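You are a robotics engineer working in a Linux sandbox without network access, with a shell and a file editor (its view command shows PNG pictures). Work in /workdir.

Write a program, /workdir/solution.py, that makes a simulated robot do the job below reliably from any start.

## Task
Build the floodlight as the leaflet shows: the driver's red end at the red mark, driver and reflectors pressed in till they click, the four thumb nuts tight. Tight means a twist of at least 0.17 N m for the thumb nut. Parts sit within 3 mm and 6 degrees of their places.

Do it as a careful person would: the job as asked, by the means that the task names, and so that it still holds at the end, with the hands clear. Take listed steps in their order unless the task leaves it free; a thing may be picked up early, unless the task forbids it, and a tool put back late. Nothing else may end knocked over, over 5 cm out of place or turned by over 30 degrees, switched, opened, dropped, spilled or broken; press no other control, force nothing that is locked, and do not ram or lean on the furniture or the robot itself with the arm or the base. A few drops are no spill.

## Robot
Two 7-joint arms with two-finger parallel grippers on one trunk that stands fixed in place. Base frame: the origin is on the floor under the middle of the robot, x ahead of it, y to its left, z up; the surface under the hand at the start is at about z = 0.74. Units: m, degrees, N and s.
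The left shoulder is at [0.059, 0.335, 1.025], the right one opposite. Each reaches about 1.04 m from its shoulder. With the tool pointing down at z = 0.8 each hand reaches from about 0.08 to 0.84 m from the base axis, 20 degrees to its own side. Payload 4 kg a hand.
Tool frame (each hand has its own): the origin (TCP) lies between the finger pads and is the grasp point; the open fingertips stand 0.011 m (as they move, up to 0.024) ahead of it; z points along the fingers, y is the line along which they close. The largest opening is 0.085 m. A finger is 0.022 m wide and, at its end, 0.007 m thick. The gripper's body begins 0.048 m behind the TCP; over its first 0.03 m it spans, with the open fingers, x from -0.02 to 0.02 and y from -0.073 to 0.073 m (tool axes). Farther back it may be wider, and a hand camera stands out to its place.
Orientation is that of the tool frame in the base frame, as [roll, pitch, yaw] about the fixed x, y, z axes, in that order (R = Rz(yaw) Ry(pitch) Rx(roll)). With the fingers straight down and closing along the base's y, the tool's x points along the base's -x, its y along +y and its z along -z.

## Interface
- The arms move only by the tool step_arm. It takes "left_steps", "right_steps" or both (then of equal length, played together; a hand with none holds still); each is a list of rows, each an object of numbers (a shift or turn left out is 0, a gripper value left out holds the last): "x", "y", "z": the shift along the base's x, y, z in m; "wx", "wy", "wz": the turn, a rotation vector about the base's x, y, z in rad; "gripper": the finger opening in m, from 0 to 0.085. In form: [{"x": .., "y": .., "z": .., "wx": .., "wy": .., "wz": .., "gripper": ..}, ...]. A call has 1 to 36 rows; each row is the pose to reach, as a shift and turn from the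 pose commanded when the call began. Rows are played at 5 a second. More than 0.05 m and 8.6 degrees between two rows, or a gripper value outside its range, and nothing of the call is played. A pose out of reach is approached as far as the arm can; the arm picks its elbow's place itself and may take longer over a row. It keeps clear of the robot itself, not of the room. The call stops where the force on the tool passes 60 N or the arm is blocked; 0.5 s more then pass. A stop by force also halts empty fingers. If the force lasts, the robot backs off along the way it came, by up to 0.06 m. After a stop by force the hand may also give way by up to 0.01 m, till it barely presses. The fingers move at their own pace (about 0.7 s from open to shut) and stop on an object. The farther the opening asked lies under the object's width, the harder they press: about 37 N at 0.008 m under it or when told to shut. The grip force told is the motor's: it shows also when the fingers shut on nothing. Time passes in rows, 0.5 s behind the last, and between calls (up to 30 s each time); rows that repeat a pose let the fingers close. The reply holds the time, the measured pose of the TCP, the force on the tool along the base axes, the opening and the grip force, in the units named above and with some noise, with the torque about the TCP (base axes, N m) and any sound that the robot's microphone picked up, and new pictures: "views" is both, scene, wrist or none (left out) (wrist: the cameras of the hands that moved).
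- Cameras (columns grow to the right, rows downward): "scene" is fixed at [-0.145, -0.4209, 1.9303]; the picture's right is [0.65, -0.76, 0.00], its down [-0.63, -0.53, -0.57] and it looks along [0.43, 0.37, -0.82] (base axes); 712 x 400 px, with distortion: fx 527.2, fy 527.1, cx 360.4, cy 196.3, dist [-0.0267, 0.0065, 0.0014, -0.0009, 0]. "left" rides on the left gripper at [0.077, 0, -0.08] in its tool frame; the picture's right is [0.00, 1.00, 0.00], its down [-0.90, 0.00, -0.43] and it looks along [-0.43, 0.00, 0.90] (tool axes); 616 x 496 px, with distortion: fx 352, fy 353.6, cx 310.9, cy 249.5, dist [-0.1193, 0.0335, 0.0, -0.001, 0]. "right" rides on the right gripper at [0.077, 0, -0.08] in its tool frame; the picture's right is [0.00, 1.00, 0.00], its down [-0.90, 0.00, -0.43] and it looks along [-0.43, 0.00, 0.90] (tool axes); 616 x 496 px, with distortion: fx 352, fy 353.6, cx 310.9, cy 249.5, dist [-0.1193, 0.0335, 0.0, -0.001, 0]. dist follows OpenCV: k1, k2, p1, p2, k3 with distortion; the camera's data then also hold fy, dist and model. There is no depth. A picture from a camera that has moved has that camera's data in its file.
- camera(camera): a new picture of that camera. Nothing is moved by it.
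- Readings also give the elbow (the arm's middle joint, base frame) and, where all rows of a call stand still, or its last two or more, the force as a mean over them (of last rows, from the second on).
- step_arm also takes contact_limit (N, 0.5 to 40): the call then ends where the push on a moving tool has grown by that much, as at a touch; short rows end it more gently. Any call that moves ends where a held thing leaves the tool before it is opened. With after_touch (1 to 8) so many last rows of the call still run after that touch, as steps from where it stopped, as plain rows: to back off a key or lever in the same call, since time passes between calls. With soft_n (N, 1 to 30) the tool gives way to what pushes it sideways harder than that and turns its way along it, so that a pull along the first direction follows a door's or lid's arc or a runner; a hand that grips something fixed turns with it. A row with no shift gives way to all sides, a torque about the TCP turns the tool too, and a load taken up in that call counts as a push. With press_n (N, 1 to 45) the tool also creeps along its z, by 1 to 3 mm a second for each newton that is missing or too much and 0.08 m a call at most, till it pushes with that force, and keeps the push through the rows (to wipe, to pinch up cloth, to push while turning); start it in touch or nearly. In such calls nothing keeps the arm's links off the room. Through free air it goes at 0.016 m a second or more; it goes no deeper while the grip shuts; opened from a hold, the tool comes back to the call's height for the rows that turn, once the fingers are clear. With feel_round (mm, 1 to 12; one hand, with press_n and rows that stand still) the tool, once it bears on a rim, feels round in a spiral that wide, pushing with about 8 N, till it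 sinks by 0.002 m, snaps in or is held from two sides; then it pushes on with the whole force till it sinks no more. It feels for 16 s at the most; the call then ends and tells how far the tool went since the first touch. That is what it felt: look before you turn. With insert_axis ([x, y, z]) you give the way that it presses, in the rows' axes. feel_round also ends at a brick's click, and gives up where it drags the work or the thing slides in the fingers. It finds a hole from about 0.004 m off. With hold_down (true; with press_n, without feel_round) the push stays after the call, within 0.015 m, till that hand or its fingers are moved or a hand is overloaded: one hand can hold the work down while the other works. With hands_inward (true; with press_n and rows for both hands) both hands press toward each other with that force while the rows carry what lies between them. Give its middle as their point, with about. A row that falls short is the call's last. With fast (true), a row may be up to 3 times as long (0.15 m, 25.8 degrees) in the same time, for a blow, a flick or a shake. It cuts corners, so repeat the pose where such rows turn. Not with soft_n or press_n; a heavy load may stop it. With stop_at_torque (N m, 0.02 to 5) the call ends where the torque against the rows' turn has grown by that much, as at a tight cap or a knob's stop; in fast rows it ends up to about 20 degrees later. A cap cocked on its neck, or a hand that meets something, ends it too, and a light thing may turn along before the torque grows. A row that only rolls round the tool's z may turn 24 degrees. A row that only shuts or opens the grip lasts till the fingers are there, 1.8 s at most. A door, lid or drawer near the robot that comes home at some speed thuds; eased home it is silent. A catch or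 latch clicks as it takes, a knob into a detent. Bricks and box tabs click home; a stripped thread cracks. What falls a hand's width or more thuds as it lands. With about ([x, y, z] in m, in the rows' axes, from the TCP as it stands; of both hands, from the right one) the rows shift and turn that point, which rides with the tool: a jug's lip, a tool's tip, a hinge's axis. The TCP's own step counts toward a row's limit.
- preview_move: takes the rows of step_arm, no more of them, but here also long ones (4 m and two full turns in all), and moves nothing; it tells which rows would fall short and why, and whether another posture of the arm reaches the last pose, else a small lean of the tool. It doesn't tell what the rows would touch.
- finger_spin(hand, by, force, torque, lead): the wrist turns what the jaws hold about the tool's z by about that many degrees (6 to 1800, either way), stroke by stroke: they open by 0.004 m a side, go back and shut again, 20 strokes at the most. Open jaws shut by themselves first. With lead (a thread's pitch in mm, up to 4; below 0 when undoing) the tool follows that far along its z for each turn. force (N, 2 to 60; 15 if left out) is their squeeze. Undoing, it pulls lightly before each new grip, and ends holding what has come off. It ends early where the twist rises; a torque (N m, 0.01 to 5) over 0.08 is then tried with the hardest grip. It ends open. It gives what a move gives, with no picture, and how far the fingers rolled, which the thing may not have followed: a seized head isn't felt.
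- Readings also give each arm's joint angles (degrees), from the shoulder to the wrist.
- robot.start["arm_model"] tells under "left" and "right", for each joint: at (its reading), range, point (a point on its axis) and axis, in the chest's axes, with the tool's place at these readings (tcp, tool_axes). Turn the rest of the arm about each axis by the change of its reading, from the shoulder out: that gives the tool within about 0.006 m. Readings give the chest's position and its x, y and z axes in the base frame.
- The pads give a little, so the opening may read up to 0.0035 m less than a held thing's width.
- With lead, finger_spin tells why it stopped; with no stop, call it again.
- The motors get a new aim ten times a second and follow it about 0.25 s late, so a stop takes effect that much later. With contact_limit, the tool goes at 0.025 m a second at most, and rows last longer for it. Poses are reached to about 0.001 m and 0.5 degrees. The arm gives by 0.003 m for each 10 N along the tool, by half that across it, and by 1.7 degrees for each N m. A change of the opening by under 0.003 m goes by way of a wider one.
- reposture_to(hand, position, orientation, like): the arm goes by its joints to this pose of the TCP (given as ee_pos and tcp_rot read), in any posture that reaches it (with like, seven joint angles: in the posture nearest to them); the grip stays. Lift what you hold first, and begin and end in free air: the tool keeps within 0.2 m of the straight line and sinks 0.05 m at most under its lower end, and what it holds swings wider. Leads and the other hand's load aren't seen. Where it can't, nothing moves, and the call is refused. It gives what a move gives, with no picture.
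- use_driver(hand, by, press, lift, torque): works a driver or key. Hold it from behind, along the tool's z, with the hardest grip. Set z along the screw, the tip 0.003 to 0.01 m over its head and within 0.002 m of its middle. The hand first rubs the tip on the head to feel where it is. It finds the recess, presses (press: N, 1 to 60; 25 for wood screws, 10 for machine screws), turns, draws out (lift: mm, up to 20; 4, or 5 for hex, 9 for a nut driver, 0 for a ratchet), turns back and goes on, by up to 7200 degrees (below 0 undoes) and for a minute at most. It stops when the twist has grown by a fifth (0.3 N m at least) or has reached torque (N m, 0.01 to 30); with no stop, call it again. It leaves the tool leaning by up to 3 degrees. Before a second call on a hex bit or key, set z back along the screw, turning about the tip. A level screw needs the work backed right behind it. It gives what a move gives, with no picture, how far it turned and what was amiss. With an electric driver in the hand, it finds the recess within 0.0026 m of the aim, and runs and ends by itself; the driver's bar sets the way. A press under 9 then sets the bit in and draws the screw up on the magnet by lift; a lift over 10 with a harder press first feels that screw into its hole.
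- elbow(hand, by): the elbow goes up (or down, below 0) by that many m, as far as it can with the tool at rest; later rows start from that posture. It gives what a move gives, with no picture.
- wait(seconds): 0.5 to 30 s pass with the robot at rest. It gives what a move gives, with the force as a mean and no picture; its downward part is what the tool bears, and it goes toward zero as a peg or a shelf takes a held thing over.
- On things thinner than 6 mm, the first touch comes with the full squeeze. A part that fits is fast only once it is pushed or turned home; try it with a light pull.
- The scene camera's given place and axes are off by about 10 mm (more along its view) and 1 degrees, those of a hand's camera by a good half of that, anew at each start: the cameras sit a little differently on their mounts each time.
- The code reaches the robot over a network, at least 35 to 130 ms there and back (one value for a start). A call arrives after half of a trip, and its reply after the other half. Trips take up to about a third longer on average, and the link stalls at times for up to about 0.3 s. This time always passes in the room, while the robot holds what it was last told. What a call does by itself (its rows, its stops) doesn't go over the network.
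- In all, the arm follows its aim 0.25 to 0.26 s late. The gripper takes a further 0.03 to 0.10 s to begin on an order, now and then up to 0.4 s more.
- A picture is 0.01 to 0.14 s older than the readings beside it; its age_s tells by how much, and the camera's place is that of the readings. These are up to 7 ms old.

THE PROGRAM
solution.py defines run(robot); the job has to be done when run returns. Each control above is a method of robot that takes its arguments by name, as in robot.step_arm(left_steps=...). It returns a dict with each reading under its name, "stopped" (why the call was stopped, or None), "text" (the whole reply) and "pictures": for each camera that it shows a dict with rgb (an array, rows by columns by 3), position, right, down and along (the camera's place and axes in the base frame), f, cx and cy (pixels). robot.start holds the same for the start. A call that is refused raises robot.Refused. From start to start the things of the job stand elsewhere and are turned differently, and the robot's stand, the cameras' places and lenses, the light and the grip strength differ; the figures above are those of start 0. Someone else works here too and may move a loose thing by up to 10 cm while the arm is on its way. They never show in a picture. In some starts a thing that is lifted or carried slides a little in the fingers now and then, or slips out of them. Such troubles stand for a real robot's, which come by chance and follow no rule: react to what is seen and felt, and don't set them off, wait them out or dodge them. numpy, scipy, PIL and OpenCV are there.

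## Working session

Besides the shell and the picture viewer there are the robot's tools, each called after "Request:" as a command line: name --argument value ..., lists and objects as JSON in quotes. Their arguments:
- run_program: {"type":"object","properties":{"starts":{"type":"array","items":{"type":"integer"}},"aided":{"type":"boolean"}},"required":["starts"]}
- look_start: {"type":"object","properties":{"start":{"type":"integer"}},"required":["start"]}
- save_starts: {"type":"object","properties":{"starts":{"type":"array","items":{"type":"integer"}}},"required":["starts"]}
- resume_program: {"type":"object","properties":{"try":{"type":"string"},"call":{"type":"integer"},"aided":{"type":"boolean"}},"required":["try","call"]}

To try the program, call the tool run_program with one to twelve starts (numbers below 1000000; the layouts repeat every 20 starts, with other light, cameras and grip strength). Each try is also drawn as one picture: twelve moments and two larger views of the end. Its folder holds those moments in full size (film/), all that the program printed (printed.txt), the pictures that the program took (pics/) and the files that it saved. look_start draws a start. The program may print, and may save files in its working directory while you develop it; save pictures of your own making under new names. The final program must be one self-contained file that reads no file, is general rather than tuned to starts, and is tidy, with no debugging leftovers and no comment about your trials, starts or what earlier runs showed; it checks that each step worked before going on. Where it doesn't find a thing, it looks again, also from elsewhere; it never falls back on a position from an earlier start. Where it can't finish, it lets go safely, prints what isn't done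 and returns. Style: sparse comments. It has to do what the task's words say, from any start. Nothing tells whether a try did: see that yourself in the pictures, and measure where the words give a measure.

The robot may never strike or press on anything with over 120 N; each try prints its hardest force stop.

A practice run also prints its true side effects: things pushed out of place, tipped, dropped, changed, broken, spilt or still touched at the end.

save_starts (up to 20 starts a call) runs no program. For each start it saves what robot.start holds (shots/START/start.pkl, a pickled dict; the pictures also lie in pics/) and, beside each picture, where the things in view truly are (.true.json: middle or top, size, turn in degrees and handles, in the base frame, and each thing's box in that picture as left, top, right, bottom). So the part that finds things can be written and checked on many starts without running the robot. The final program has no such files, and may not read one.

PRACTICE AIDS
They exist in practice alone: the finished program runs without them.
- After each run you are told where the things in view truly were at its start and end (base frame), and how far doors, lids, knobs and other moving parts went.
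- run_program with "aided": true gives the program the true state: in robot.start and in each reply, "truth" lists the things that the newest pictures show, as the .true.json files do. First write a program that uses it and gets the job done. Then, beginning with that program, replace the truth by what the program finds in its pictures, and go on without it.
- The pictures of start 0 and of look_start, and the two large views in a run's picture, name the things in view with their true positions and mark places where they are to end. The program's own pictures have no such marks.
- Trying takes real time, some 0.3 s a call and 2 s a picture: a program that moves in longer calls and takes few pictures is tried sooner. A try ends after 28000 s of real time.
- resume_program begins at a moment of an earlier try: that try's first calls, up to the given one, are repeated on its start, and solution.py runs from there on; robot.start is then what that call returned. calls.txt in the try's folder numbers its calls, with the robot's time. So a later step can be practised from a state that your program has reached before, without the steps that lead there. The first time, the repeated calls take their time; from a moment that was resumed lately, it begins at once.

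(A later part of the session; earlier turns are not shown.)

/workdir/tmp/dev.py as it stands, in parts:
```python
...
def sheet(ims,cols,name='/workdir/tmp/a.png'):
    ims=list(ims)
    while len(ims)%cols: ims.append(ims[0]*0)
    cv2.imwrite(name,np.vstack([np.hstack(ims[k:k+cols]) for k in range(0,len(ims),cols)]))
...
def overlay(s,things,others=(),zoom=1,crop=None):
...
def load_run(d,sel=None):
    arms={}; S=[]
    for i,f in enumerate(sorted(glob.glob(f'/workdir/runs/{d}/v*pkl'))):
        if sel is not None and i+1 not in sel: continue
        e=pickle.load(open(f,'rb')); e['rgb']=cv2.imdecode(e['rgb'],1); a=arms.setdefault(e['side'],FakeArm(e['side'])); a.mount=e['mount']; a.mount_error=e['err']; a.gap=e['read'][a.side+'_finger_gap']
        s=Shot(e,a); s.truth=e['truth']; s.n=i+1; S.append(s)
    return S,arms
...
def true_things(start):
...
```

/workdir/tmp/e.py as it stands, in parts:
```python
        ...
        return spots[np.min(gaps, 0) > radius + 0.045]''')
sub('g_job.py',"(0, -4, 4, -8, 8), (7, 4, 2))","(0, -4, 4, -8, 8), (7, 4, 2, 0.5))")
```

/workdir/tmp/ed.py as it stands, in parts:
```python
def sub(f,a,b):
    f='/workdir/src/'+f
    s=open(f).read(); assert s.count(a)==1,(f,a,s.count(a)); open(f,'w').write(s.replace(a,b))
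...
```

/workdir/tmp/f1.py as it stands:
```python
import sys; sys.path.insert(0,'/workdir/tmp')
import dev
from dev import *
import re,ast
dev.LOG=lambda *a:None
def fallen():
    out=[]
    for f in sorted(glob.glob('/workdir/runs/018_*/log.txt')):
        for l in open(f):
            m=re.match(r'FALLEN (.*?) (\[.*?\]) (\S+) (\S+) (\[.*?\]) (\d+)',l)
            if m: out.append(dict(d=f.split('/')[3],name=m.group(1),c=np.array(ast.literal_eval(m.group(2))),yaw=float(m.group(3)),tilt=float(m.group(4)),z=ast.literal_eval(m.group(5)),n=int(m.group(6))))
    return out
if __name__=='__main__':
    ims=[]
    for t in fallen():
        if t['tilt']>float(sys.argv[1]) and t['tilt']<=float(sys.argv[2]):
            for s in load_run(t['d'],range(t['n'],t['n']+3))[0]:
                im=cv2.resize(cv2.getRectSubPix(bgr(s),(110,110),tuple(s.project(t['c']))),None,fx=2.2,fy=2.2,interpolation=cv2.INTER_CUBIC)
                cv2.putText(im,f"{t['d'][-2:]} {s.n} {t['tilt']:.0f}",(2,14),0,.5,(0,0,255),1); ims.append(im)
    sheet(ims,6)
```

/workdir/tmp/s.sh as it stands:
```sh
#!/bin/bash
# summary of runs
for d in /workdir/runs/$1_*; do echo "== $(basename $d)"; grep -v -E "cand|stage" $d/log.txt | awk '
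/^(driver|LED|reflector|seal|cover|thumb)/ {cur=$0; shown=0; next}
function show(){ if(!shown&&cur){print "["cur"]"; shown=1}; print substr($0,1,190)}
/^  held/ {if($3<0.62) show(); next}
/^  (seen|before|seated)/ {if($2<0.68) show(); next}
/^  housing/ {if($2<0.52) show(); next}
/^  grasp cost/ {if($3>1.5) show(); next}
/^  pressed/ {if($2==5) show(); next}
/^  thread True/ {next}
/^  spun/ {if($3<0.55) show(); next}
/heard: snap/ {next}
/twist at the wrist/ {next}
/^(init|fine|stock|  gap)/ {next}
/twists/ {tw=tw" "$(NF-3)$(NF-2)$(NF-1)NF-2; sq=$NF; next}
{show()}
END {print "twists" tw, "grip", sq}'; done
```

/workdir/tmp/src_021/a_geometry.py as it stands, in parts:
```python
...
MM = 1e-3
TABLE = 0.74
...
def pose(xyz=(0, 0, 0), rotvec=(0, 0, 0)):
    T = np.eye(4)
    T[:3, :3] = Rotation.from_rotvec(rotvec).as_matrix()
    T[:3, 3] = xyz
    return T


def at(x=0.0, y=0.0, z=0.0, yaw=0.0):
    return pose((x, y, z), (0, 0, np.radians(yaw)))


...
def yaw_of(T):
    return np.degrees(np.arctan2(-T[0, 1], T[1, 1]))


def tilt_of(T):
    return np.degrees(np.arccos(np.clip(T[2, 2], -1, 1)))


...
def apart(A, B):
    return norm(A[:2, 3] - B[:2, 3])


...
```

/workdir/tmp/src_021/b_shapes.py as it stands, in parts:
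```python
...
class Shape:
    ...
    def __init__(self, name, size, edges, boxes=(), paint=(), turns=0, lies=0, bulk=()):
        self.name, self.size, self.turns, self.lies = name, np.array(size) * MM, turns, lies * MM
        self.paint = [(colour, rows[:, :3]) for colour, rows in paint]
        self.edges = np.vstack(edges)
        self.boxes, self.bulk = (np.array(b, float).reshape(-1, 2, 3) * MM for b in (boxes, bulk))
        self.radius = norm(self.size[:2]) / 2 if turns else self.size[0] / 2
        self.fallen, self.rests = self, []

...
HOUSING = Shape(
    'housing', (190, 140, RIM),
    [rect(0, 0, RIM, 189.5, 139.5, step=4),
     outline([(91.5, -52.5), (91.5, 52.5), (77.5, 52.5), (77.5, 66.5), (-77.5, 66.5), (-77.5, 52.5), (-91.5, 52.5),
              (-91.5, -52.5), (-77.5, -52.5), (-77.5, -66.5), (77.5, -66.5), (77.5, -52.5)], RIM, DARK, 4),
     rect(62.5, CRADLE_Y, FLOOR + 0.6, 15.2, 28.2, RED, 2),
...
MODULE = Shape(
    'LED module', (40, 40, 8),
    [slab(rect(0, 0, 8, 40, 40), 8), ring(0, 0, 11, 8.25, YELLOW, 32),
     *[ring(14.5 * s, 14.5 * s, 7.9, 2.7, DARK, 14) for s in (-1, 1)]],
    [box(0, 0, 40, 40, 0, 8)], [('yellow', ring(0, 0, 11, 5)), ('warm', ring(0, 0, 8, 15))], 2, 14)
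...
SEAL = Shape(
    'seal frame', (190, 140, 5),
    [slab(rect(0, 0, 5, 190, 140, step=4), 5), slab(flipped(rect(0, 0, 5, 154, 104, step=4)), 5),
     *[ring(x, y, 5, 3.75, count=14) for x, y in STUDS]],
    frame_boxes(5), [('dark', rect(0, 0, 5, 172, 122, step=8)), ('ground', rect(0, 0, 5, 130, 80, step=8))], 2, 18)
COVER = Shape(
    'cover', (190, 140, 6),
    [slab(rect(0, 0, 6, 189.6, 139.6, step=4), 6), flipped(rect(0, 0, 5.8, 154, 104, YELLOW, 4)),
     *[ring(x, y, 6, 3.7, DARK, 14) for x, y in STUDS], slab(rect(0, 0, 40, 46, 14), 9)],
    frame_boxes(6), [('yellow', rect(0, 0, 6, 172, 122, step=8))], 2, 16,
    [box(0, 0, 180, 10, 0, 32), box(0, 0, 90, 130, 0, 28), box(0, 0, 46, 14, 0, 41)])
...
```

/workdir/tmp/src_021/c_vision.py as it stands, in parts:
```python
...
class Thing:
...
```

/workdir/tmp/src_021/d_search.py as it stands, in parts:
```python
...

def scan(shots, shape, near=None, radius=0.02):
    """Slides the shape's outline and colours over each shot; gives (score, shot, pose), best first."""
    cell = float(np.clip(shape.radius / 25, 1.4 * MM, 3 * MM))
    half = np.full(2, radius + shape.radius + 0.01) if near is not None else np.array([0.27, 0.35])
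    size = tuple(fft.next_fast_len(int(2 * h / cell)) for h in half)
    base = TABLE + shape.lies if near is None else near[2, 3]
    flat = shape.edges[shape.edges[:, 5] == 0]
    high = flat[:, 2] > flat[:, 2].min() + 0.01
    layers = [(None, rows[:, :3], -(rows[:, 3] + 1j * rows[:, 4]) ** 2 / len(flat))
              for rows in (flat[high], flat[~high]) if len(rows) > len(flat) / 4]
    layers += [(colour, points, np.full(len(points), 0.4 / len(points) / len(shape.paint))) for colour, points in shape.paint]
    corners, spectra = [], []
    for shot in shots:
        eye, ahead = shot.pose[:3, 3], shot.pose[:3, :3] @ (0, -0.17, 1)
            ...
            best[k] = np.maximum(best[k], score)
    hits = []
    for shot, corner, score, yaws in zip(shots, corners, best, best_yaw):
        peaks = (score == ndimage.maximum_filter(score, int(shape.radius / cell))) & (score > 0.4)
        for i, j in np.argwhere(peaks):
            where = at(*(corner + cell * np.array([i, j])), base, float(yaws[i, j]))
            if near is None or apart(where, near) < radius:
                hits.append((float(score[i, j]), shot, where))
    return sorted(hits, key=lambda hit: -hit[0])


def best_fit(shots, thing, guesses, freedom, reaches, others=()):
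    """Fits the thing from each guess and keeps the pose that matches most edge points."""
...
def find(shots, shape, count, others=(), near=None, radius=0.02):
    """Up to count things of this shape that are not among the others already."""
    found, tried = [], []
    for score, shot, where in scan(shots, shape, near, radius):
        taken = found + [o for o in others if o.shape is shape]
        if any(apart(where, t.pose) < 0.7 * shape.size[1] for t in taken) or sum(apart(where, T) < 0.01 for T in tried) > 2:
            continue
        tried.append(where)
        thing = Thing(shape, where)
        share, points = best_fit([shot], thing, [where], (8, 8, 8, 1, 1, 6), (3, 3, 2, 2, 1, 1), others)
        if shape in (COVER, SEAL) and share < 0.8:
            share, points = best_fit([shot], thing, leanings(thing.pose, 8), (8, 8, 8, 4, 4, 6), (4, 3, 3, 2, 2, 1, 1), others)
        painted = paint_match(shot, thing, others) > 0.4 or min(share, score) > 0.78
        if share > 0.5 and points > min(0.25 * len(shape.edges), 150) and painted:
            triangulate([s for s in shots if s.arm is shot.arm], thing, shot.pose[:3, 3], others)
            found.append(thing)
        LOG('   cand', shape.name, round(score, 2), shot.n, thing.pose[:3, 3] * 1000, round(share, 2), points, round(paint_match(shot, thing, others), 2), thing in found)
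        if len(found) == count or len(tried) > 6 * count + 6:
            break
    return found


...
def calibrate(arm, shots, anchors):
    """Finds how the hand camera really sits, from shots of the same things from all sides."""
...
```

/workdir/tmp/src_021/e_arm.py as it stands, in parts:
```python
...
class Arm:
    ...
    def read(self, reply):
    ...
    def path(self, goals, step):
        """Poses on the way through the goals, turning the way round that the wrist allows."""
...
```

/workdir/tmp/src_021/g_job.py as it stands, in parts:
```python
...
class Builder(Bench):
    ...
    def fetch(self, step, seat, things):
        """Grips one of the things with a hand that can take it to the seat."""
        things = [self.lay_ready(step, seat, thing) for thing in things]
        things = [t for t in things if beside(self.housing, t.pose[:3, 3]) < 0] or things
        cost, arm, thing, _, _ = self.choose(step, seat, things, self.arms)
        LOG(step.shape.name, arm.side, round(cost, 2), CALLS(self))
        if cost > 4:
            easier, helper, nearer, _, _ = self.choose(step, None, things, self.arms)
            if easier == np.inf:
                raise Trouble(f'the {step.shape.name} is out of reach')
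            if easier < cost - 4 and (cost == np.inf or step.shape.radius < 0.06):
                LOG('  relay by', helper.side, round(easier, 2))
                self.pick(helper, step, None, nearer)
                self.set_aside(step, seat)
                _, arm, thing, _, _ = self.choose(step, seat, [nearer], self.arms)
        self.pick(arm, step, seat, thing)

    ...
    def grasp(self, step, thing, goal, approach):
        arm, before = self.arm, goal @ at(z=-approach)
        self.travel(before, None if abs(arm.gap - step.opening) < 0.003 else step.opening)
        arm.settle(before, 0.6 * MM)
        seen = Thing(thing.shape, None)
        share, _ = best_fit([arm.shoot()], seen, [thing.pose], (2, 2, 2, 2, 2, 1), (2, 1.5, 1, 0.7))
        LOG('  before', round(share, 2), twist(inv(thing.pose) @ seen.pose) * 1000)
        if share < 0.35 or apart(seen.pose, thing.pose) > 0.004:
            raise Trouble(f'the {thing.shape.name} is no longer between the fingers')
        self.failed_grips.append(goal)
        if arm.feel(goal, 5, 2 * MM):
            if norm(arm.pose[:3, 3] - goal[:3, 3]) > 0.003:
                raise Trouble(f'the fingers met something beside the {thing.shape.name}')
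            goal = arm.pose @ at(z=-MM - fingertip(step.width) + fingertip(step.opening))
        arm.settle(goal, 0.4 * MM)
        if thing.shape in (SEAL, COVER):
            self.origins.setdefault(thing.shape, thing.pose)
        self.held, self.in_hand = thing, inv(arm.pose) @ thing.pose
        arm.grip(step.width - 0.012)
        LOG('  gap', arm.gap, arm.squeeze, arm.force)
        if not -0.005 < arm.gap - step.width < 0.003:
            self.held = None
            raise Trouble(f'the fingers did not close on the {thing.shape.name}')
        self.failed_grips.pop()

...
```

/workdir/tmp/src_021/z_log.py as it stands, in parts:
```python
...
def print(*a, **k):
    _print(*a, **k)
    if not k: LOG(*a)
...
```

```bash
cd /workdir && sed -i 's/grep -v -E "cand|stage"/grep -v -E "cand|stage|   fallen"/' tmp/s.sh; for s in 23 25 31; do grep -A8 "^seal frame" runs/021_start$s/log.txt | grep -v -E "cand|stage" | cut -c1-130 | head -14; done; echo; for s in 22 25 26 29 31; do echo == $s; grep -E "twists|spun" runs/021_start$s/log.txt | cut -c1-140; done
```

```text
seal frame left 0.36 call 407
  grasp cost 0.36 wind 74 room 0.009
  seen 0.78 423 [325.9 478.7 761.4] 101.1 tilt 2.8 
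  grasp cost 0.26 wind 74 room 0.01
  before 0.7 [  0.4  -0.6  -1.7 -36.2  30.4  -3.2]
  gap 0.0072 0.7 [-1.1 -0.1  2.9]
Looking again: the fingers did not close on the seal frame.
--
seal frame left 1.69 call 449
  grasp cost 1.69 wind 66 room 0.019
  seen 0.9 486 [327.7 478.9 757.6] 101.0 tilt 0.1 
  grasp cost 1.73 wind 66 room 0.018
  before 0.92 [-0.1 -0.2  0.8 -4.2  1.  -0.4]
  gap 0.0178 30.1 [ 0.8  0.  -0.3]
seal frame left 0.23 call 279
  grasp cost 0.23 wind 63 room 0.026
  seen 0.75 401 [381.7 505.6 760.9] 85.4 tilt 2.2 
  grasp cost 0.23 wind 62 room 0.023
  before 0.74 [  0.9  -0.3  -2.1 -23.3  30.6   2. ]
  gap 0.009 9.8 [-2.3  0.4  5.4]
Looking again: the fingers did not close on the seal frame.
--
seal frame left 0.25 call 322
  grasp cost 0.25 wind 52 room 0.018
  seen 0.93 492 [387.2 505.2 757.8] 85.4 tilt 0.1 
  grasp cost 0.25 wind 52 room 0.018
  before 0.91 [ 0.  -0.1  0.6 -4.5  0.2  0.1]
  gap 0.018 28.9 [ 0.1 -0.1 -0.3]
seal frame left 0.21 call 281
  grasp cost 0.21 wind 72 room 0.01
  seen 0.84 458 [316.4 422.  760.4] 86.2 tilt 2.4 
  grasp cost 0.16 wind 72 room 0.011
  before 0.72 [  0.2  -0.5  -1.2 -26.3  20.2  -2.2]
  gap 0.0105 11.0 [-2.2 -1.5  5.9]
Looking again: the fingers did not close on the seal frame.
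--
seal frame left 2.8 call 323
  grasp cost 2.8 wind 72 room 0.005
  seen 0.91 501 [321.4 421.4 757.4] 86.3 tilt 0.0 
  grasp cost 2.82 wind 72 room 0.005
  before 0.8 [ 0.1 -0.3  0.2 -7.5  3.6 -0.7]
  gap 0.0179 19.4 [0.2 0.6 0.2]

== 22
  spun None 0.83 [-0.1  0.3  3.2  0.6 -7.7 -0. ] [-0.2 -0.  -5.  -6.3  3.  -0. ] 
  spun None 0.88 [-0.1  0.5  0.8  2.2 -3.8 -0. ] [-0.8  0.4  1.6 11.  -7.3 -0. ] 
  spun 322.0 0.83 [ 0.1  0.4  0.3 -0.5  3.6  0. ] [-0.6 -0.3 -0.8  0.5 -6.7 -0. ] 
  twists [0.15, 0.29, 0.16, 0.27, 0.19, 0.18, 0.1, 0.18, 0.13, 0.11] 26.8
  spun None 0.86 [ 0.2 -0.   3.5  0.6  9.4  0. ] [-1.   0.8 -5.8 -2.4 -7.8  0. ] 
  spun None 0.84 [ 0.  -0.5  1.   3.9  8.2 -0. ] [-1.3  0.3  1.3 -5.8  0.9  0. ] 
  spun 244.0 0.87 [ -0.3  -0.4  -0.8  -0.9 -13.4   0. ] [ 0.4 -0.7  0.1  3.5  5.9  0. ] 
  twists [0.23, 0.26, 0.28, 0.22, 0.2, 0.2, 0.17, 0.15, 0.1, 0.07] 27.0
  spun None 0.86 [ 0.  -0.5  3.4 -0.7  2.6  0. ] [-0.7  0.4 -3.4 -6.2  7.  -0. ] 
== 25
  spun None 0.89 [ 0.  -0.2  3.5 -4.3  2.1  0. ] [-1.2  0.4 -4.3  1.  -6.7 -0. ] 
  spun None 0.83 [ 0.  -0.2  1.1 -2.3  0.8  0. ] [-1.1  0.4  0.6 -4.4 -2.7  0. ] 
  spun 269.0 0.79 [-0.2 -0.2  0.5  3.3 -5.8 -0. ] [-0.4 -1.4 -1.  -0.4 -0.4 -0. ] 
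  twists [0.2, 0.27, 0.26, 0.27, 0.28, 0.23, 0.31, 0.24, 0.24, 0.12] 29.2
  spun None 0.82 [-0.1 -0.2  3.1 -1.6 -3.3  0. ] [ 0.7 -1.  -3.6 -9.9 -2.2 -0. ] 
  spun None 0.79 [-0.2 -0.2  0.7 -4.5 -1.5  0. ] [ 0.  -0.6  1.2  2.3 -2.   0. ] 
  spun 322.0 0.84 [-0.   0.2 -0.4  2.4  1.3 -0. ] [ 0.6  0.1 -0.7 -1.8 -1.7  0. ] 
  twists [0.25, 0.25, 0.38, 0.33] 28.6
  spun None 0.8 [-0.1  0.1  3.4 -2.3 -3.1  0. ] [-0.4 -0.6 -3.7 -7.8  4.1 -0. ] 
  spun None 0.83 [-0.2  0.1  1.1  1.1 -5.   0. ] [ 0.6 -0.7  0.4 -6.1  0.7 -0. ] 
== 26
  spun None 0.92 [ 0.1  0.1  3.4 -1.7  0.   0. ] [  0.2   0.9  -5.6   1.6 -12.3  -0. ] 
  spun None 0.87 [-0.1  0.1  1.  -0.6  0.   0. ] [  0.9   0.7   1.3  -3.7 -12.3   0. ] 
  spun 322.0 0.87 [-0.1  0.4  0.1  2.1 -0.2 -0. ] [-0.2  0.7 -1.  -4.8 -2.6  0. ] 
  twists [0.2, 0.26, 0.33, 0.28, 0.22, 0.32, 0.2, 0.28, 0.2, 0.12] 30.8
  spun None 0.89 [-0.   0.2  3.2  0.   2.9 -0. ] [-0.   1.  -0.2  5.6 -9.1 -0. ] 
  spun None 0.87 [-0.   0.3  0.9 -1.  -2.4  0. ] [-0.   0.7  0.9 -3.1 -0.6 -0. ] 
  spun 331.0 0.89 [ 0.   0.2  0.2 -2.2  5.1  0. ] [-0.3  0.6  0.1  0.5 -4.7 -0. ] 
  twists [0.16, 0.22, 0.24, 0.31, 0.32, 0.3] 30.9
  spun None 0.87 [-0.  -0.2  3.  -1.3 -3.   0. ] [-0.4  0.5 -4.9  3.4 -6.1 -0. ] 
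  spun None 0.87 [ 0.   0.3  0.8 -0.3  0.2  0. ] [-0.8  0.9  2.1 -5.5 -9.7  0. ] 
== 29
  spun None 0.86 [ 0.1  1.2  2.5 -4.1  1.2  0. ] [ 1.   1.3 -3.6 -1.5 -5.2  0. ] 
  spun None 0.87 [-0.   0.1  0.7 -1.1  2.5  0. ] [  0.4   0.2   0.5 -10.2   8.8  -0. ] 
  spun 270.0 0.83 [-0.1 -0.1  0.4  3.5  1.8 -0. ] [-1.   0.2 -0.7 -6.6 -9.3  0. ] 
  twists [0.21, 0.24, 0.17, 0.21, 0.17, 0.2, 0.17, 0.14, 0.12, 0.05] 23.7
  spun 2.0 0.83 [-0.1 -0.   0.4  3.3  3.4 -0. ] [ 0.8  1.1 -1.6 -1.1  6.6 -0. ] 
  spun None 0.88 [ 0.1  0.2  3.   2.7  1.9 -0. ] [-0.5  0.4 -5.5  2.9 -4.7 -0. ] 
  spun None 0.83 [-0.   0.2  0.7  1.5  2.6  0. ] [-0.3 -0.   2.3 -2.5  8.9 -0. ] 
  spun 321.0 0.91 [-0.   0.2  0.  -0.1  3.9  0. ] [ 0.   0.  -0.1  1.7 -6.7 -0. ] 
  twists [0.27, 0.21, 0.26, 0.22, 0.17, 0.15, 0.11, 0.11, 0.14, 0.1] 24.1
  spun None 0.86 [ 0.1  0.2  3.1  0.6  4.2 -0. ] [ 0.5  0.5 -3.2 -5.3 11.6 -0. ] 
== 31
  spun None 0.89 [-0.   0.2  3.7 -2.1  2.2  0. ] [-0.5 -0.5 -3.7 -6.2  2.7 -0. ] 
  spun None 0.84 [ 0.   0.1  1.4 -2.1  2.2  0. ] [-2.  -0.6  1.7  7.7 -7.6 -0. ] 
  spun 361.0 0.82 [-0.2  0.2 -0.1  1.4 -0.9 -0. ] [ 0.2  0.5  0.4 -2.3 -6.1  0. ] 
  twists [0.2, 0.17, 0.24, 0.18, 0.11, 0.12, 0.14, 0.13, 0.11, 0.1] 20.0
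  spun 2.0 0.84 [ 0.1 -0.1 -0.2 -2.9  3.8 -0. ] [-1.3  0.1 -1.1 -0.1 -4.3  0. ] 
  spun None 0.88 [ 0.  -0.1  2.9  2.1  4.  -0. ] [-0.3  0.7 -5.  14.2  1.  -0. ] 
  spun None 0.89 [ 0.  -0.   0.3 -0.2  3.1 -0. ] [-0.9  0.4 -0.4  5.3  0.9 -0. ] 
  spun 270.0 0.82 [-0.2  0.1  0.4 -3.8 -5.5  0. ] [ 0.7 -0.5 -0.5  1.1 -9.1 -0. ] 
  twists [0.23, 0.21, 0.21, 0.25, 0.24, 0.23, 0.16, 0.14, 0.11, 0.12] 20.2
  spun None 0.86 [ 0.1  0.   3.3 -3.2  1.9  0. ] [-0.6 -0.6 -3.8 -5.  -2.7  0. ] 
```

```bash
cd /workdir && grep -h -B7 "^  gap" runs/021_*/log.txt runs/017_*/log.txt | grep -E "^(driver|LED|reflector|seal|cover|thumb)|^  gap" | awk '/^[a-zA-Z]/{n=$1} /gap/{print n, $2*1000, $3}' | sort -k1,1 -k2,2n | awk '{a[$1]=a[$1]" "$2} END{for(k in a) print k, a[k]}' | cut -c1-400;  sed -n '/^seal frame/,/^thumb/p' runs/021_start22/log.txt | grep -v -E "cand|stage" | cut -c1-220
```

```text
driver  25.7 25.8 25.9 25.9 25.9 25.9 26 26 26 26 26 26 26 26.1 26.1 26.1 26.1 26.1 26.2 26.2 26.2 26.3 40.2
reflector  7.9 14.1 14.2 17.8 18 18 18 40.2 40.3 40.4 40.5 40.5 40.6 40.6 40.6 40.8 40.8 40.9 41 41 41 41 41.1 41.2 41.2 41.3 41.3 41.4 41.4 41.4 41.5 41.5 41.5 41.5 41.6 41.6 41.6 41.6 41.6 41.7 41.7 41.8 41.8 41.8 41.8 41.8 41.9 41.9 41.9 41.9 42 42 42 42 42 42.1
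thumb  23.7 23.9 23.9 24 24 24 24 24.1 24.1 24.2 24.3 24.3 24.4 24.4 24.4 24.4 24.4 24.4 24.5 24.5 24.5 24.5 24.5 24.5 24.5 24.6 24.6 24.6 24.6 24.6 24.6 24.6 24.7 24.7 24.7 24.7 24.7 24.7 24.7 24.7 24.8 24.8 24.8 24.8 24.9 24.9 24.9 24.9 24.9 24.9 24.9 25 25 25 25 25 25 25 25.1 25.1 25.4 26.1 28.1 28.2 28.4 28.5
seal  7.2 9 10.5 13.9 14.1 17.8 17.8 17.9 17.9 17.9 17.9 17.9 18 18 18 18 18.1 18.1 18.2 18.3
LED  39.6 39.7 39.7 39.8 39.8 39.8 39.8 39.8 39.9 39.9 39.9 39.9 39.9 39.9 39.9 39.9 39.9 39.9 39.9 39.9 40 40 40 40 40 40 40 40 40 40 40 40 40 40 40 40 40 40 40 40 40 40 40 40.1 40.1 40.1 40.1 40.1 40.1 40.1 40.1 40.1 40.1 40.1 40.1 40.1 40.2 40.2 40.2 40.2 40.2 40.2 40.3 40.3 40.3 40.3 40.5 40.6 40.7 40.7 40.9 41 41.2 41.2 41.3 41.5 41.6 42
cover  13.7 13.8 13.9 13.9 13.9 13.9 14 14 14.1 14.1 14.1 14.1 14.1 14.2 14.2
seal frame left 0.4 call 294
  grasp cost 0.4 wind 57 room 0.017
  seen 0.86 477 [399.3 512.7 757.2] 89.3 tilt 0.2 
  grasp cost 0.4 wind 57 room 0.017
  before 0.81 [0.  0.1 0.2 2.  4.4 0.5]
  gap 0.0182 27.0 [0.4 0.  1.4]
  held 89 0.82 [-0.8  0.1  0.3 -6.3 -0.5 -0.4] 
  held 90 0.88 [-0.3  0.  -0.  -1.5 -4.  -0.9] 
  housing 0.84 460 [-0.   0.4  0.   0.1 -0.1 -1. ]
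  held 91 0.89 [-0.   0.  -0.1 -0.6 -1.9  0.1] 
  housing 0.86 412 [ 0.1 -0.  -0.   0.1 -0.1 -1.4]
  held 92 0.84 [ 0.1  0.  -0.   0.2  0.2  0.7] 
  housing 0.78 351 [ 0.  -0.1  0.2  0.3 -0.  -0.6]
  held 93 0.83 [ 0.2 -0.   0.4 -6.6 -1.4  1.3] 
  housing 0.73 277 [ 0.1 -0.   0.  -0.1  0.2  3. ]
  pressed 0 [ 0.6 -0.8  3.6 -9.8 -3.1  0.5] [ 1.  -2.2  4.1] 0
  held 94 0.88 [ 0.4  0.  -0.1  3.7 -0.5  5.3] 
  housing 0.64 233 [-2.2  4.2 -0.  -0.5 -1.9 12.8]
  pressed 5 [ -1.3   0.8  -0.2 -21.3 -19.9   0.5] [-4.7  6.2  5.1] 0
  housing 0.75 434 [ 0.2 -1.6 -0.1  0.2  0.   0.2]
  seated 0.8 225 [ 0.7 -0.9 -0.2  4.3  3.2  4.8] 
cover left 0.34 call 331
  grasp cost 0.34 wind 70 room 0.088
  seen 0.88 503 [563.1 510.5 757.2] 89.3 tilt 0.0 
  grasp cost 0.34 wind 70 room 0.088
  before 0.9 [-0.3 -0.1  0.5 -1.5 -2.8 -0.8]
  gap 0.0139 26.8 [ 0.2 -1.   1. ]
  held 99 0.85 [-1.   0.7 -0.   3.7 -1.5  4.6] 
  held 100 0.89 [-0.1  0.1 -0.  -0.3 -0.3  1.9] 
  housing 0.6 388 [-0.1  0.1 -0.1  0.1 -0.   0.8]
  held 101 0.9 [-0.   0.1  0.  -3.1 -0.2  0.3] 
  housing 0.54 283 [-0.1 -0.3  0.   0.   0.  -0.6]
  held 102 0.91 [-0.   0.1  0.1 -3.3 -0.1  0.4] 
  housing 0.51 253 [ 0.1  0.2 -0.   0.  -0.   0.8]
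  held 103 0.91 [ 0.1  0.1  0.   0.5 -3.9  0.2] 
  housing 0.55 265 [ 0.1 -0.4 -0.   0.  -0.  -0. ]
  pressed 0 [ 0.6 -1.7 12.7 -3.5 -4.6  0.3] [0.5 0.3 3.1] 0
  !! 361 stopped in row 6 (left hand): it sank and bears again, or is held from two sides; the commanded pose is now the measured one ['the left tool went since the first touch: [0.0032, 0.0005, -0.0054]', 'stopped in ro
  held 104 0.88 [  0.4   0.    0.2  -0.1 -12.9   1.5] 
  housing 0.53 259 [ 0.1  0.2  0.   0.1 -0.1 -1.4]
  pressed 5 [ -0.2  -1.5   7.4  -4.5 -65.8  -2.7] [ 2.4  0.1 -1.2] 0
  held 105 0.9 [ 0.1  0.1 -0.   1.6 -0.9 -0.4] 
  held 106 0.88 [-0.2 -0.1 -5.6  0.1 14.5 -0.1] 
  housing 0.57 347 [-0.1  0.3  0.   0.   0.   0.8]
  held 107 0.85 [ 0.  -0.1  0.1 -1.9  2.   0. ] 
  housing 0.55 300 [ 0.1 -0.2 -0.1  0.  -0.  -0.4]
  held 108 0.9 [-0.   0.  -0.1  1.5 -1.3 -0.6] 
  housing 0.58 296 [-0.1  0.1  0.1  0.  -0.1 -0.1]
  held 109 0.87 [ 0.1 -0.   0.  -1.6 -2.4  3.2] 
  housing 0.53 264 [-0.2 -0.   0.1  0.  -0.1 -0.2]
  pressed 0 [ 0.3 -0.7  0.4 -2.7 -2.8  4. ] [ 0.4 -0.7  2. ] 0
  housing 0.69 412 [ 0.  -0.2 -0.2  0.  -0.   0.9]
  seated 0.91 271 [-0.2  0.8  0.6 -0.4  1.7  3.8] 
thumb nut left 0.04 call 384
```

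```bash
cd /workdir && for d in runs/017_* runs/021_* runs/016_* runs/015_*; do echo "$d $(stat -c %y $d/solution.py | cut -c12-19) $(stat -c %y $d/v001* 2>/dev/null| cut -c12-19) $(stat -c %y $d/calls_full.txt | cut -c12-19) $(stat -c %y $d/printed.txt | cut -c12-19) $(stat -c %y $d/film.png 2>/dev/null| cut -c12-19) $(tail -1 $d/calls_full.txt | cut -d' ' -f1-3)"; done; dmesg 2>/dev/null | tail -5; uptime
```

```text
runs/017_start10 15:51:34 15:51:45 16:30:21 16:30:21 00:00:00 722 1699.1 step_arm
runs/017_start11 15:50:29 15:50:38 15:59:19 15:59:19 00:00:00 270 481.1 step_arm
runs/017_start12 15:51:33 15:51:44 16:33:36 16:33:36 00:00:00 601 1719.9 step_arm
runs/017_start13 15:50:34 15:50:44 16:37:48 16:37:48 00:00:00 794 2030.8 step_arm
runs/017_start14 15:50:34 15:50:44 16:04:58 16:04:58 00:00:00 433 759.3 step_arm
runs/017_start15 15:51:32 15:51:45 16:33:04 16:33:04 00:00:00 625 1739.5 step_arm
runs/017_start2 15:51:29 15:51:39 16:08:15 16:08:15 00:00:00 452 874.4 step_arm
runs/017_start3 15:49:38 15:49:47 16:34:21 16:34:21 00:00:00 677 1815.3 step_arm
runs/017_start5 15:49:39 15:49:48 16:30:11 16:30:11 00:00:00 561 1575.9 step_arm
runs/017_start6 15:49:41 15:49:51 16:29:41 16:29:41 00:00:00 629 1712.7 step_arm
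runs/017_start7 15:49:31 15:49:41 16:02:33 16:02:33 00:00:00 398 720.7 step_arm
runs/017_start8 15:50:35 15:50:46 16:32:34 16:32:34 00:00:00 640 1711.5 step_arm
runs/021_start22 19:10:44 19:10:53 19:30:18 19:10:44  545 1303.7 step_arm
runs/021_start23 19:10:46 19:10:56 19:30:36 19:22:39  612 1446.6 step_arm
runs/021_start24 19:10:25 19:10:32 19:30:03 19:12:49  520 1331.5 step_arm
runs/021_start25 19:10:07 19:10:12 19:30:39 19:17:47  544 1339.3 finger_spin
runs/021_start26 19:10:27 19:10:33 19:30:29 19:10:28  523 1332.3 step_arm
runs/021_start27 19:10:08 19:10:15 19:11:51 19:11:51 00:00:00 55 119.6 step_arm
runs/021_start28 19:10:07 19:10:14 19:11:58 19:11:58 00:00:00 55 120.8 step_arm
runs/021_start29 19:10:46 19:10:56 19:30:13 19:10:47  487 1242.1 step_arm
runs/021_start30 19:10:27 19:10:33 19:30:26 19:10:28  511 1308.4 step_arm
runs/021_start31 19:10:25 19:10:34 19:29:53 19:18:22  547 1309.5 step_arm
runs/021_start34 19:10:08 19:10:13 19:30:29 19:10:08  538 1332.3 step_arm
runs/021_start39 19:10:43 19:10:52 19:30:39 19:10:44  529 1378.2 step_arm
runs/016_start4 15:42:41 15:46:35 15:46:43 15:46:44 00:00:00 4 421.2 step_arm
runs/015_start4 15:39:57 15:41:40 15:41:55 15:41:56 00:00:00 12 167.3 step_arm
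 19:35:43 up  6:48,  0 users,  load average: 0.00, 0.06, 0.37
```

```bash
cd /workdir && cat tmp/dev.py && cat tmp/ed.py && cat tmp/f7.py | head -40
```

```text
import glob,pickle,types,sys
for _f in sorted(glob.glob('/workdir/src/[a-y]_*.py')): exec(compile(open(_f).read(),_f,'exec'))
class FakeArm:
    def __init__(s,side='left',err=None):
        s.side=side; s.gap=.085; s.mount=np.eye(4); s.mount[:3]=np.c_[[0,1,0],[-.9026,0,-.4305],[-.4305,0,.9026],[.077,0,-.08]]
        s.mount_error=np.eye(4) if err is None else pose(err[:3]*1e-3,err[3:6]*1e-3); s.held=None
def shot(f,arm):
    d=pickle.load(open(f,'rb')); arm.gap=d['read'][arm.side+'_finger_gap']; return Shot(d,arm)
def files(r): return sorted(glob.glob(f'/workdir/runs/{r:03d}_*/v*pkl'))
def bgr(s): return s.rgb.clip(0,255).astype(np.uint8)[:,:,::-1].copy()
def sheet(ims,cols,name='/workdir/tmp/a.png'):
    ims=list(ims)
    while len(ims)%cols: ims.append(ims[0]*0)
    cv2.imwrite(name,np.vstack([np.hstack(ims[k:k+cols]) for k in range(0,len(ims),cols)]))
np.set_printoptions(suppress=True,linewidth=170,precision=2)
def overlay(s,things,others=(),zoom=1,crop=None):
    im=cv2.resize(bgr(s),None,fx=zoom,fy=zoom,interpolation=cv2.INTER_CUBIC); allp=[]
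    for t in things:
        l,uv,n,e=visible_edges(s,t,others)
        if len(uv)<1: continue
        m,st=find_edges(s,uv,n,e,2.0); allp.append(uv)
        for p,a,b in zip(uv,m,st): cv2.circle(im,tuple((((p+.5)*zoom-.5)*16).round().astype(int)),int(10+4*zoom),(0,255,0) if b>2.5 and abs(a)<1 else (255,0,255),-1,cv2.LINE_AA,4)
    if crop:
        c=(np.vstack(allp).mean(0) if allp else np.array([308,248]))*zoom
        im=cv2.getRectSubPix(im,crop,tuple(c.round()))
    return im
def load_run(d,sel=None):
    arms={}; S=[]
    for i,f in enumerate(sorted(glob.glob(f'/workdir/runs/{d}/v*pkl'))):
        if sel is not None and i+1 not in sel: continue
        e=pickle.load(open(f,'rb')); e['rgb']=cv2.imdecode(e['rgb'],1); a=arms.setdefault(e['side'],FakeArm(e['side'])); a.mount=e['mount']; a.mount_error=e['err']; a.gap=e['read'][a.side+'_finger_gap']
        s=Shot(e,a); s.truth=e['truth']; s.n=i+1; S.append(s)
    return S,arms
NAMES={'floodlight housing':HOUSING,'led module':MODULE,'seal frame':SEAL,'glazed cover':COVER,'led driver':DRIVER,'reflector cup':CUP,'thumb nut':NUT}
def true_things(start):
    T={}
    import json
    for c in ('scene','left','right'):
        for t in json.load(open(f'/workdir/shots/{start%20}/pics/000_{c}.true.json'))['things']:
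            if t['name'] in NAMES:
                th=Thing(NAMES[t['name']],at(*t['centre'],t['yaw'])@at(0,-.014*(t['name']=='floodlight housing'),-t['size'][2]/2)); th.tilt=t['tilt']; T[tuple(t['centre'])]=th
    return list(T.values())
def sub(f,a,b):
    f='/workdir/src/'+f
    s=open(f).read(); assert s.count(a)==1,(f,a,s.count(a)); open(f,'w').write(s.replace(a,b))
def between(f,a,b,new):
    f='/workdir/src/'+f
    s=open(f).read(); i=s.index(a); j=s.index(b,i+1); open(f,'w').write(s[:i]+new+s[j:])
import sys,time; sys.path.insert(0,'/workdir/tmp')
from f1 import *
import base64,zlib
def bench(state,start=1):
    class R: pass
    R.start=pickle.load(open(f'/workdir/shots/{start}/start.pkl','rb'))
    b=Builder(R); st=pickle.loads(zlib.decompress(base64.b64decode(open(state).read())))
    b.housing=Thing(HOUSING,st['H']); b.loose=[Thing(globals()[n],p) for n,p in st['loose']]
    for n,seat in st['built']:
        t=Thing(globals()[n],st['H']@seat); t.seat=seat; b.built.append(t); b.housing.shape=joined(b.housing.shape,t.shape,seat)
    b.ground=Ground.__new__(Ground); b.ground.__dict__={k:v.astype(float) for k,v in st['ground'].items()}
    return b
if __name__=='__main__':
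    b=bench('/workdir/runs/020_start21/state281.txt'); t=[t for t in b.loose if t.overturned][0]; t0=time.time()
    G=sorted(b.awkward_grips(STEPS[1],t),key=lambda o:o[0]); print(time.time()-t0,len(G))
    for c,a,T,p in G[:8]: print(round(c,1),a.side,round(yaw_of(T)),round(tilt_of(T@DOWN)),best_lean(inv(T)@p),apply(inv(T)@p,STEPS[1].waist)*1000,round(b.clearance(T,.052,[t])*1000,1))
```

```bash
cd /workdir && cat > tmp/e1.py <<'E'
import sys; sys.path.insert(0,'/workdir/tmp')
from ed import *
sub('d_search.py','''def scan(shots, shape, near=None, radius=0.02):
    """Slides the shape's outline and colours over each shot; gives (score, shot, pose), best first."""''','''def scan(shots, shape, near, radius, lift):
    """Slides the shape's outline and colours over each shot; gives the hits as (score, shot, pose)."""''')
sub('d_search.py',"base = TABLE + shape.lies if near is None else near[2, 3]","base = lift + (TABLE + shape.lies if near is None else near[2, 3])")
sub('d_search.py',"    return sorted(hits, key=lambda hit: -hit[0])\n\n\ndef best_fit","    return hits\n\n\ndef best_fit")
sub('d_search.py','''    for score, shot, where in scan(shots, shape, near, radius):
''','''    # A large outline matches only at about its true height.
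    lifts = np.arange(-16, 41 if near is None and shape.lies else 17, 8) * MM if shape.large else [0]
    hits = [hit for lift in lifts for hit in scan(shots, shape, near, radius, lift)]
    for score, shot, where in sorted(hits, key=lambda hit: -hit[0]):
''')
sub('b_shapes.py',"        self.fallen, self.rests = self, []","        self.large, self.fallen, self.rests = self.radius > 0.06, self, []")
sub('g_job.py',"(cost == np.inf or step.shape.radius < 0.06)","(cost == np.inf or not step.shape.large)")
sub('g_job.py',"if thing.shape in (SEAL, COVER):","if thing.shape.large:")
E
python3 tmp/e1.py; cat > tmp/c1.py <<'E'
import sys,time; sys.path.insert(0,'/workdir/tmp')
import dev
from dev import *
V=[0]
dev.LOG=lambda *a: print(*a) if (V[0] or a[0] in('init','fine')) and a[0] else None
for d in sys.argv[1:]:
    S,arms=load_run(d,range(1,23)); print('==',d)
    for a in arms.values(): a.mount_error=np.eye(4)
    t0=time.time(); ov=S[:12]
    groups=[find(ov,HOUSING,1),find(ov,MODULE,3)]; t1=time.time()
    for side,y in (('right',-.335),('left',.335)):
        anchors=min(groups,key=lambda g:abs(g[0].pose[1,3]-y))
        calibrate(arms[side],[s for s in S if s.arm is arms[side]],anchors)
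    t2=time.time(); V[0]=1
    A=find(ov,SEAL,1,groups[0])+find(ov,COVER,1,groups[0]); V[0]=0
    T=true_things(int(d.split('start')[1]))
    for t in groups[0]+A:
        u=min((u for u in T if u.shape is t.shape),key=lambda u:apart(u.pose,t.pose)); print('   ',t.shape.name,(t.pose-u.pose)[:3,3]*1000,round(tilt_of(t.pose),1),u.tilt)
    print('times',round(t1-t0,1),round(t2-t1,1),round(time.time()-t2,1))
E
python3 tmp/c1.py 021_start27 021_start28 021_start23
```

```text
== 021_start27
init right 28 [ 0.88 -1.31 11.07 -2.15 -0.56  4.61]
fine right 28 [ 0.95 -1.33 10.84 -2.56 -0.84  4.01]
init left 7 [-1.45 -3.58 -8.96 17.52  1.65  3.17]
fine left 7 [-1.48 -3.52 -9.02 17.81  1.78  3.05]
   cand seal frame 1.21 2 [432.69 338.02 759.23] 0.89 312 0.95 True
   cand cover 0.94 5 [651.84 391.15 755.92] 0.83 323 0.96 True
    housing [-0.7   0.19 -0.42] 0.1 0
    seal frame [-0.31  0.02  1.73] 2.2 0
    cover [-1.16 -2.85 -0.58] 10.3 10
times 8.2 8.1 13.9
== 021_start28
init right 29 [ 6.5   3.95 -5.66  3.37  0.7  13.  ]
fine right 29 [ 6.66  4.08 -6.01  3.16  0.12 12.91]
init left 7 [ 0.22  2.81  4.19 -2.7  -0.54  3.11]
fine left 7 [ 0.14  2.77  4.23 -2.64 -0.3   3.63]
   cand seal frame 1.21 2 [320.12 337.94 760.87] 0.83 289 0.87 True
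   cand cover 1.12 2 [483.81 329.56 757.65] 0.99 346 0.86 True
    housing [-0.58 -0.28 -0.04] 0.1 0
    seal frame [-0.88  0.94  3.37] 2.6 0
    cover [-0.19  0.56  0.15] 0.2 0
times 11.3 9.9 15.1
== 021_start23
init right 25 [-1.06  1.34 -2.85 -8.07  8.44  2.77]
fine right 25 [-1.05  1.39 -3.14 -8.37  8.38  3.68]
init left 9 [ 1.69  3.25  8.81  0.81 -0.19 -5.72]
fine left 9 [ 1.64  3.19  8.91  0.79  0.04 -5.92]
   cand seal frame 1.12 2 [325.09 480.29 758.34] 0.81 281 0.97 True
   cand cover 1.01 5 [486.36 509.71 758.35] 0.87 336 0.92 True
    housing [-0.74  0.83 -0.08] 0.2 0
    seal frame [-0.91  2.29  0.84] 0.9 0
    cover [-0.64  0.71  0.85] 0.2 0
times 9.3 5.5 7.9
```

```bash
cd /workdir && for s in 23 25 31; do grep -A6 "^seal frame" runs/021_start$s/log.txt | cut -c1-130 | head -6; done; cat > tmp/c2.py <<'E'
import sys,time; sys.path.insert(0,'/workdir/tmp')
import dev
from dev import *
dev.LOG=lambda *a: None
import base64,zlib,re
def state(f): return pickle.loads(zlib.decompress(base64.b64decode(open(f).read())))
d='021_start25'; L=open(f'/workdir/runs/{d}/log.txt').read()
m=re.search(r'\nseal frame \w+ \S+ call (\d+).*?cand seal frame \S+ (\d+)',L,re.S); call,n=int(m[1]),int(m[2])
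S,arms=load_run(d,(n-1,n)); P=[p for k,p in state(f'/workdir/runs/{d}/state{call}.txt')['loose'] if k=='SEAL'][0]
ims=[]
for g in (P,at(*P[:2,3],.7577,yaw_of(P))):
    t=Thing(SEAL,g); print(best_fit(S,t,[g],(4,4,4,8,8,4),(2,1.5,1,1,.7)),t.pose[:3,3]*1000,tilt_of(t.pose))
    ims+=[overlay(s,[t],zoom=1.5) for s in S]
sheet(ims,2)
E
python3 tmp/c2.py
```

```text
seal frame left 0.36 call 407
  grasp cost 0.36 wind 74 room 0.009
   cand seal frame 0.76 139 [326.  478.8 762.5] 0.75 169 0.96 True
  seen 0.78 423 [325.9 478.7 761.4] 101.1 tilt 2.8 
  grasp cost 0.26 wind 74 room 0.01
  before 0.7 [  0.4  -0.6  -1.7 -36.2  30.4  -3.2]
seal frame left 0.23 call 279
  grasp cost 0.23 wind 63 room 0.026
   cand seal frame 0.73 87 [381.8 506.3 760.3] 0.84 185 0.84 True
  seen 0.75 401 [381.7 505.6 760.9] 85.4 tilt 2.2 
  grasp cost 0.23 wind 62 room 0.023
  before 0.74 [  0.9  -0.3  -2.1 -23.3  30.6   2. ]
seal frame left 0.21 call 281
  grasp cost 0.21 wind 72 room 0.01
   cand seal frame 0.77 87 [316.4 422.4 760.3] 0.84 192 0.96 True
  seen 0.84 458 [316.4 422.  760.4] 86.2 tilt 2.4 
  grasp cost 0.16 wind 72 room 0.011
  before 0.72 [  0.2  -0.5  -1.2 -26.3  20.2  -2.2]
(np.float64(0.5716981132075472), 303) [381.1  502.22 760.32] 2.7219240293607623
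(np.float64(0.591337099811676), 314) [381.15 502.31 757.77] 0.1874530394833353
```

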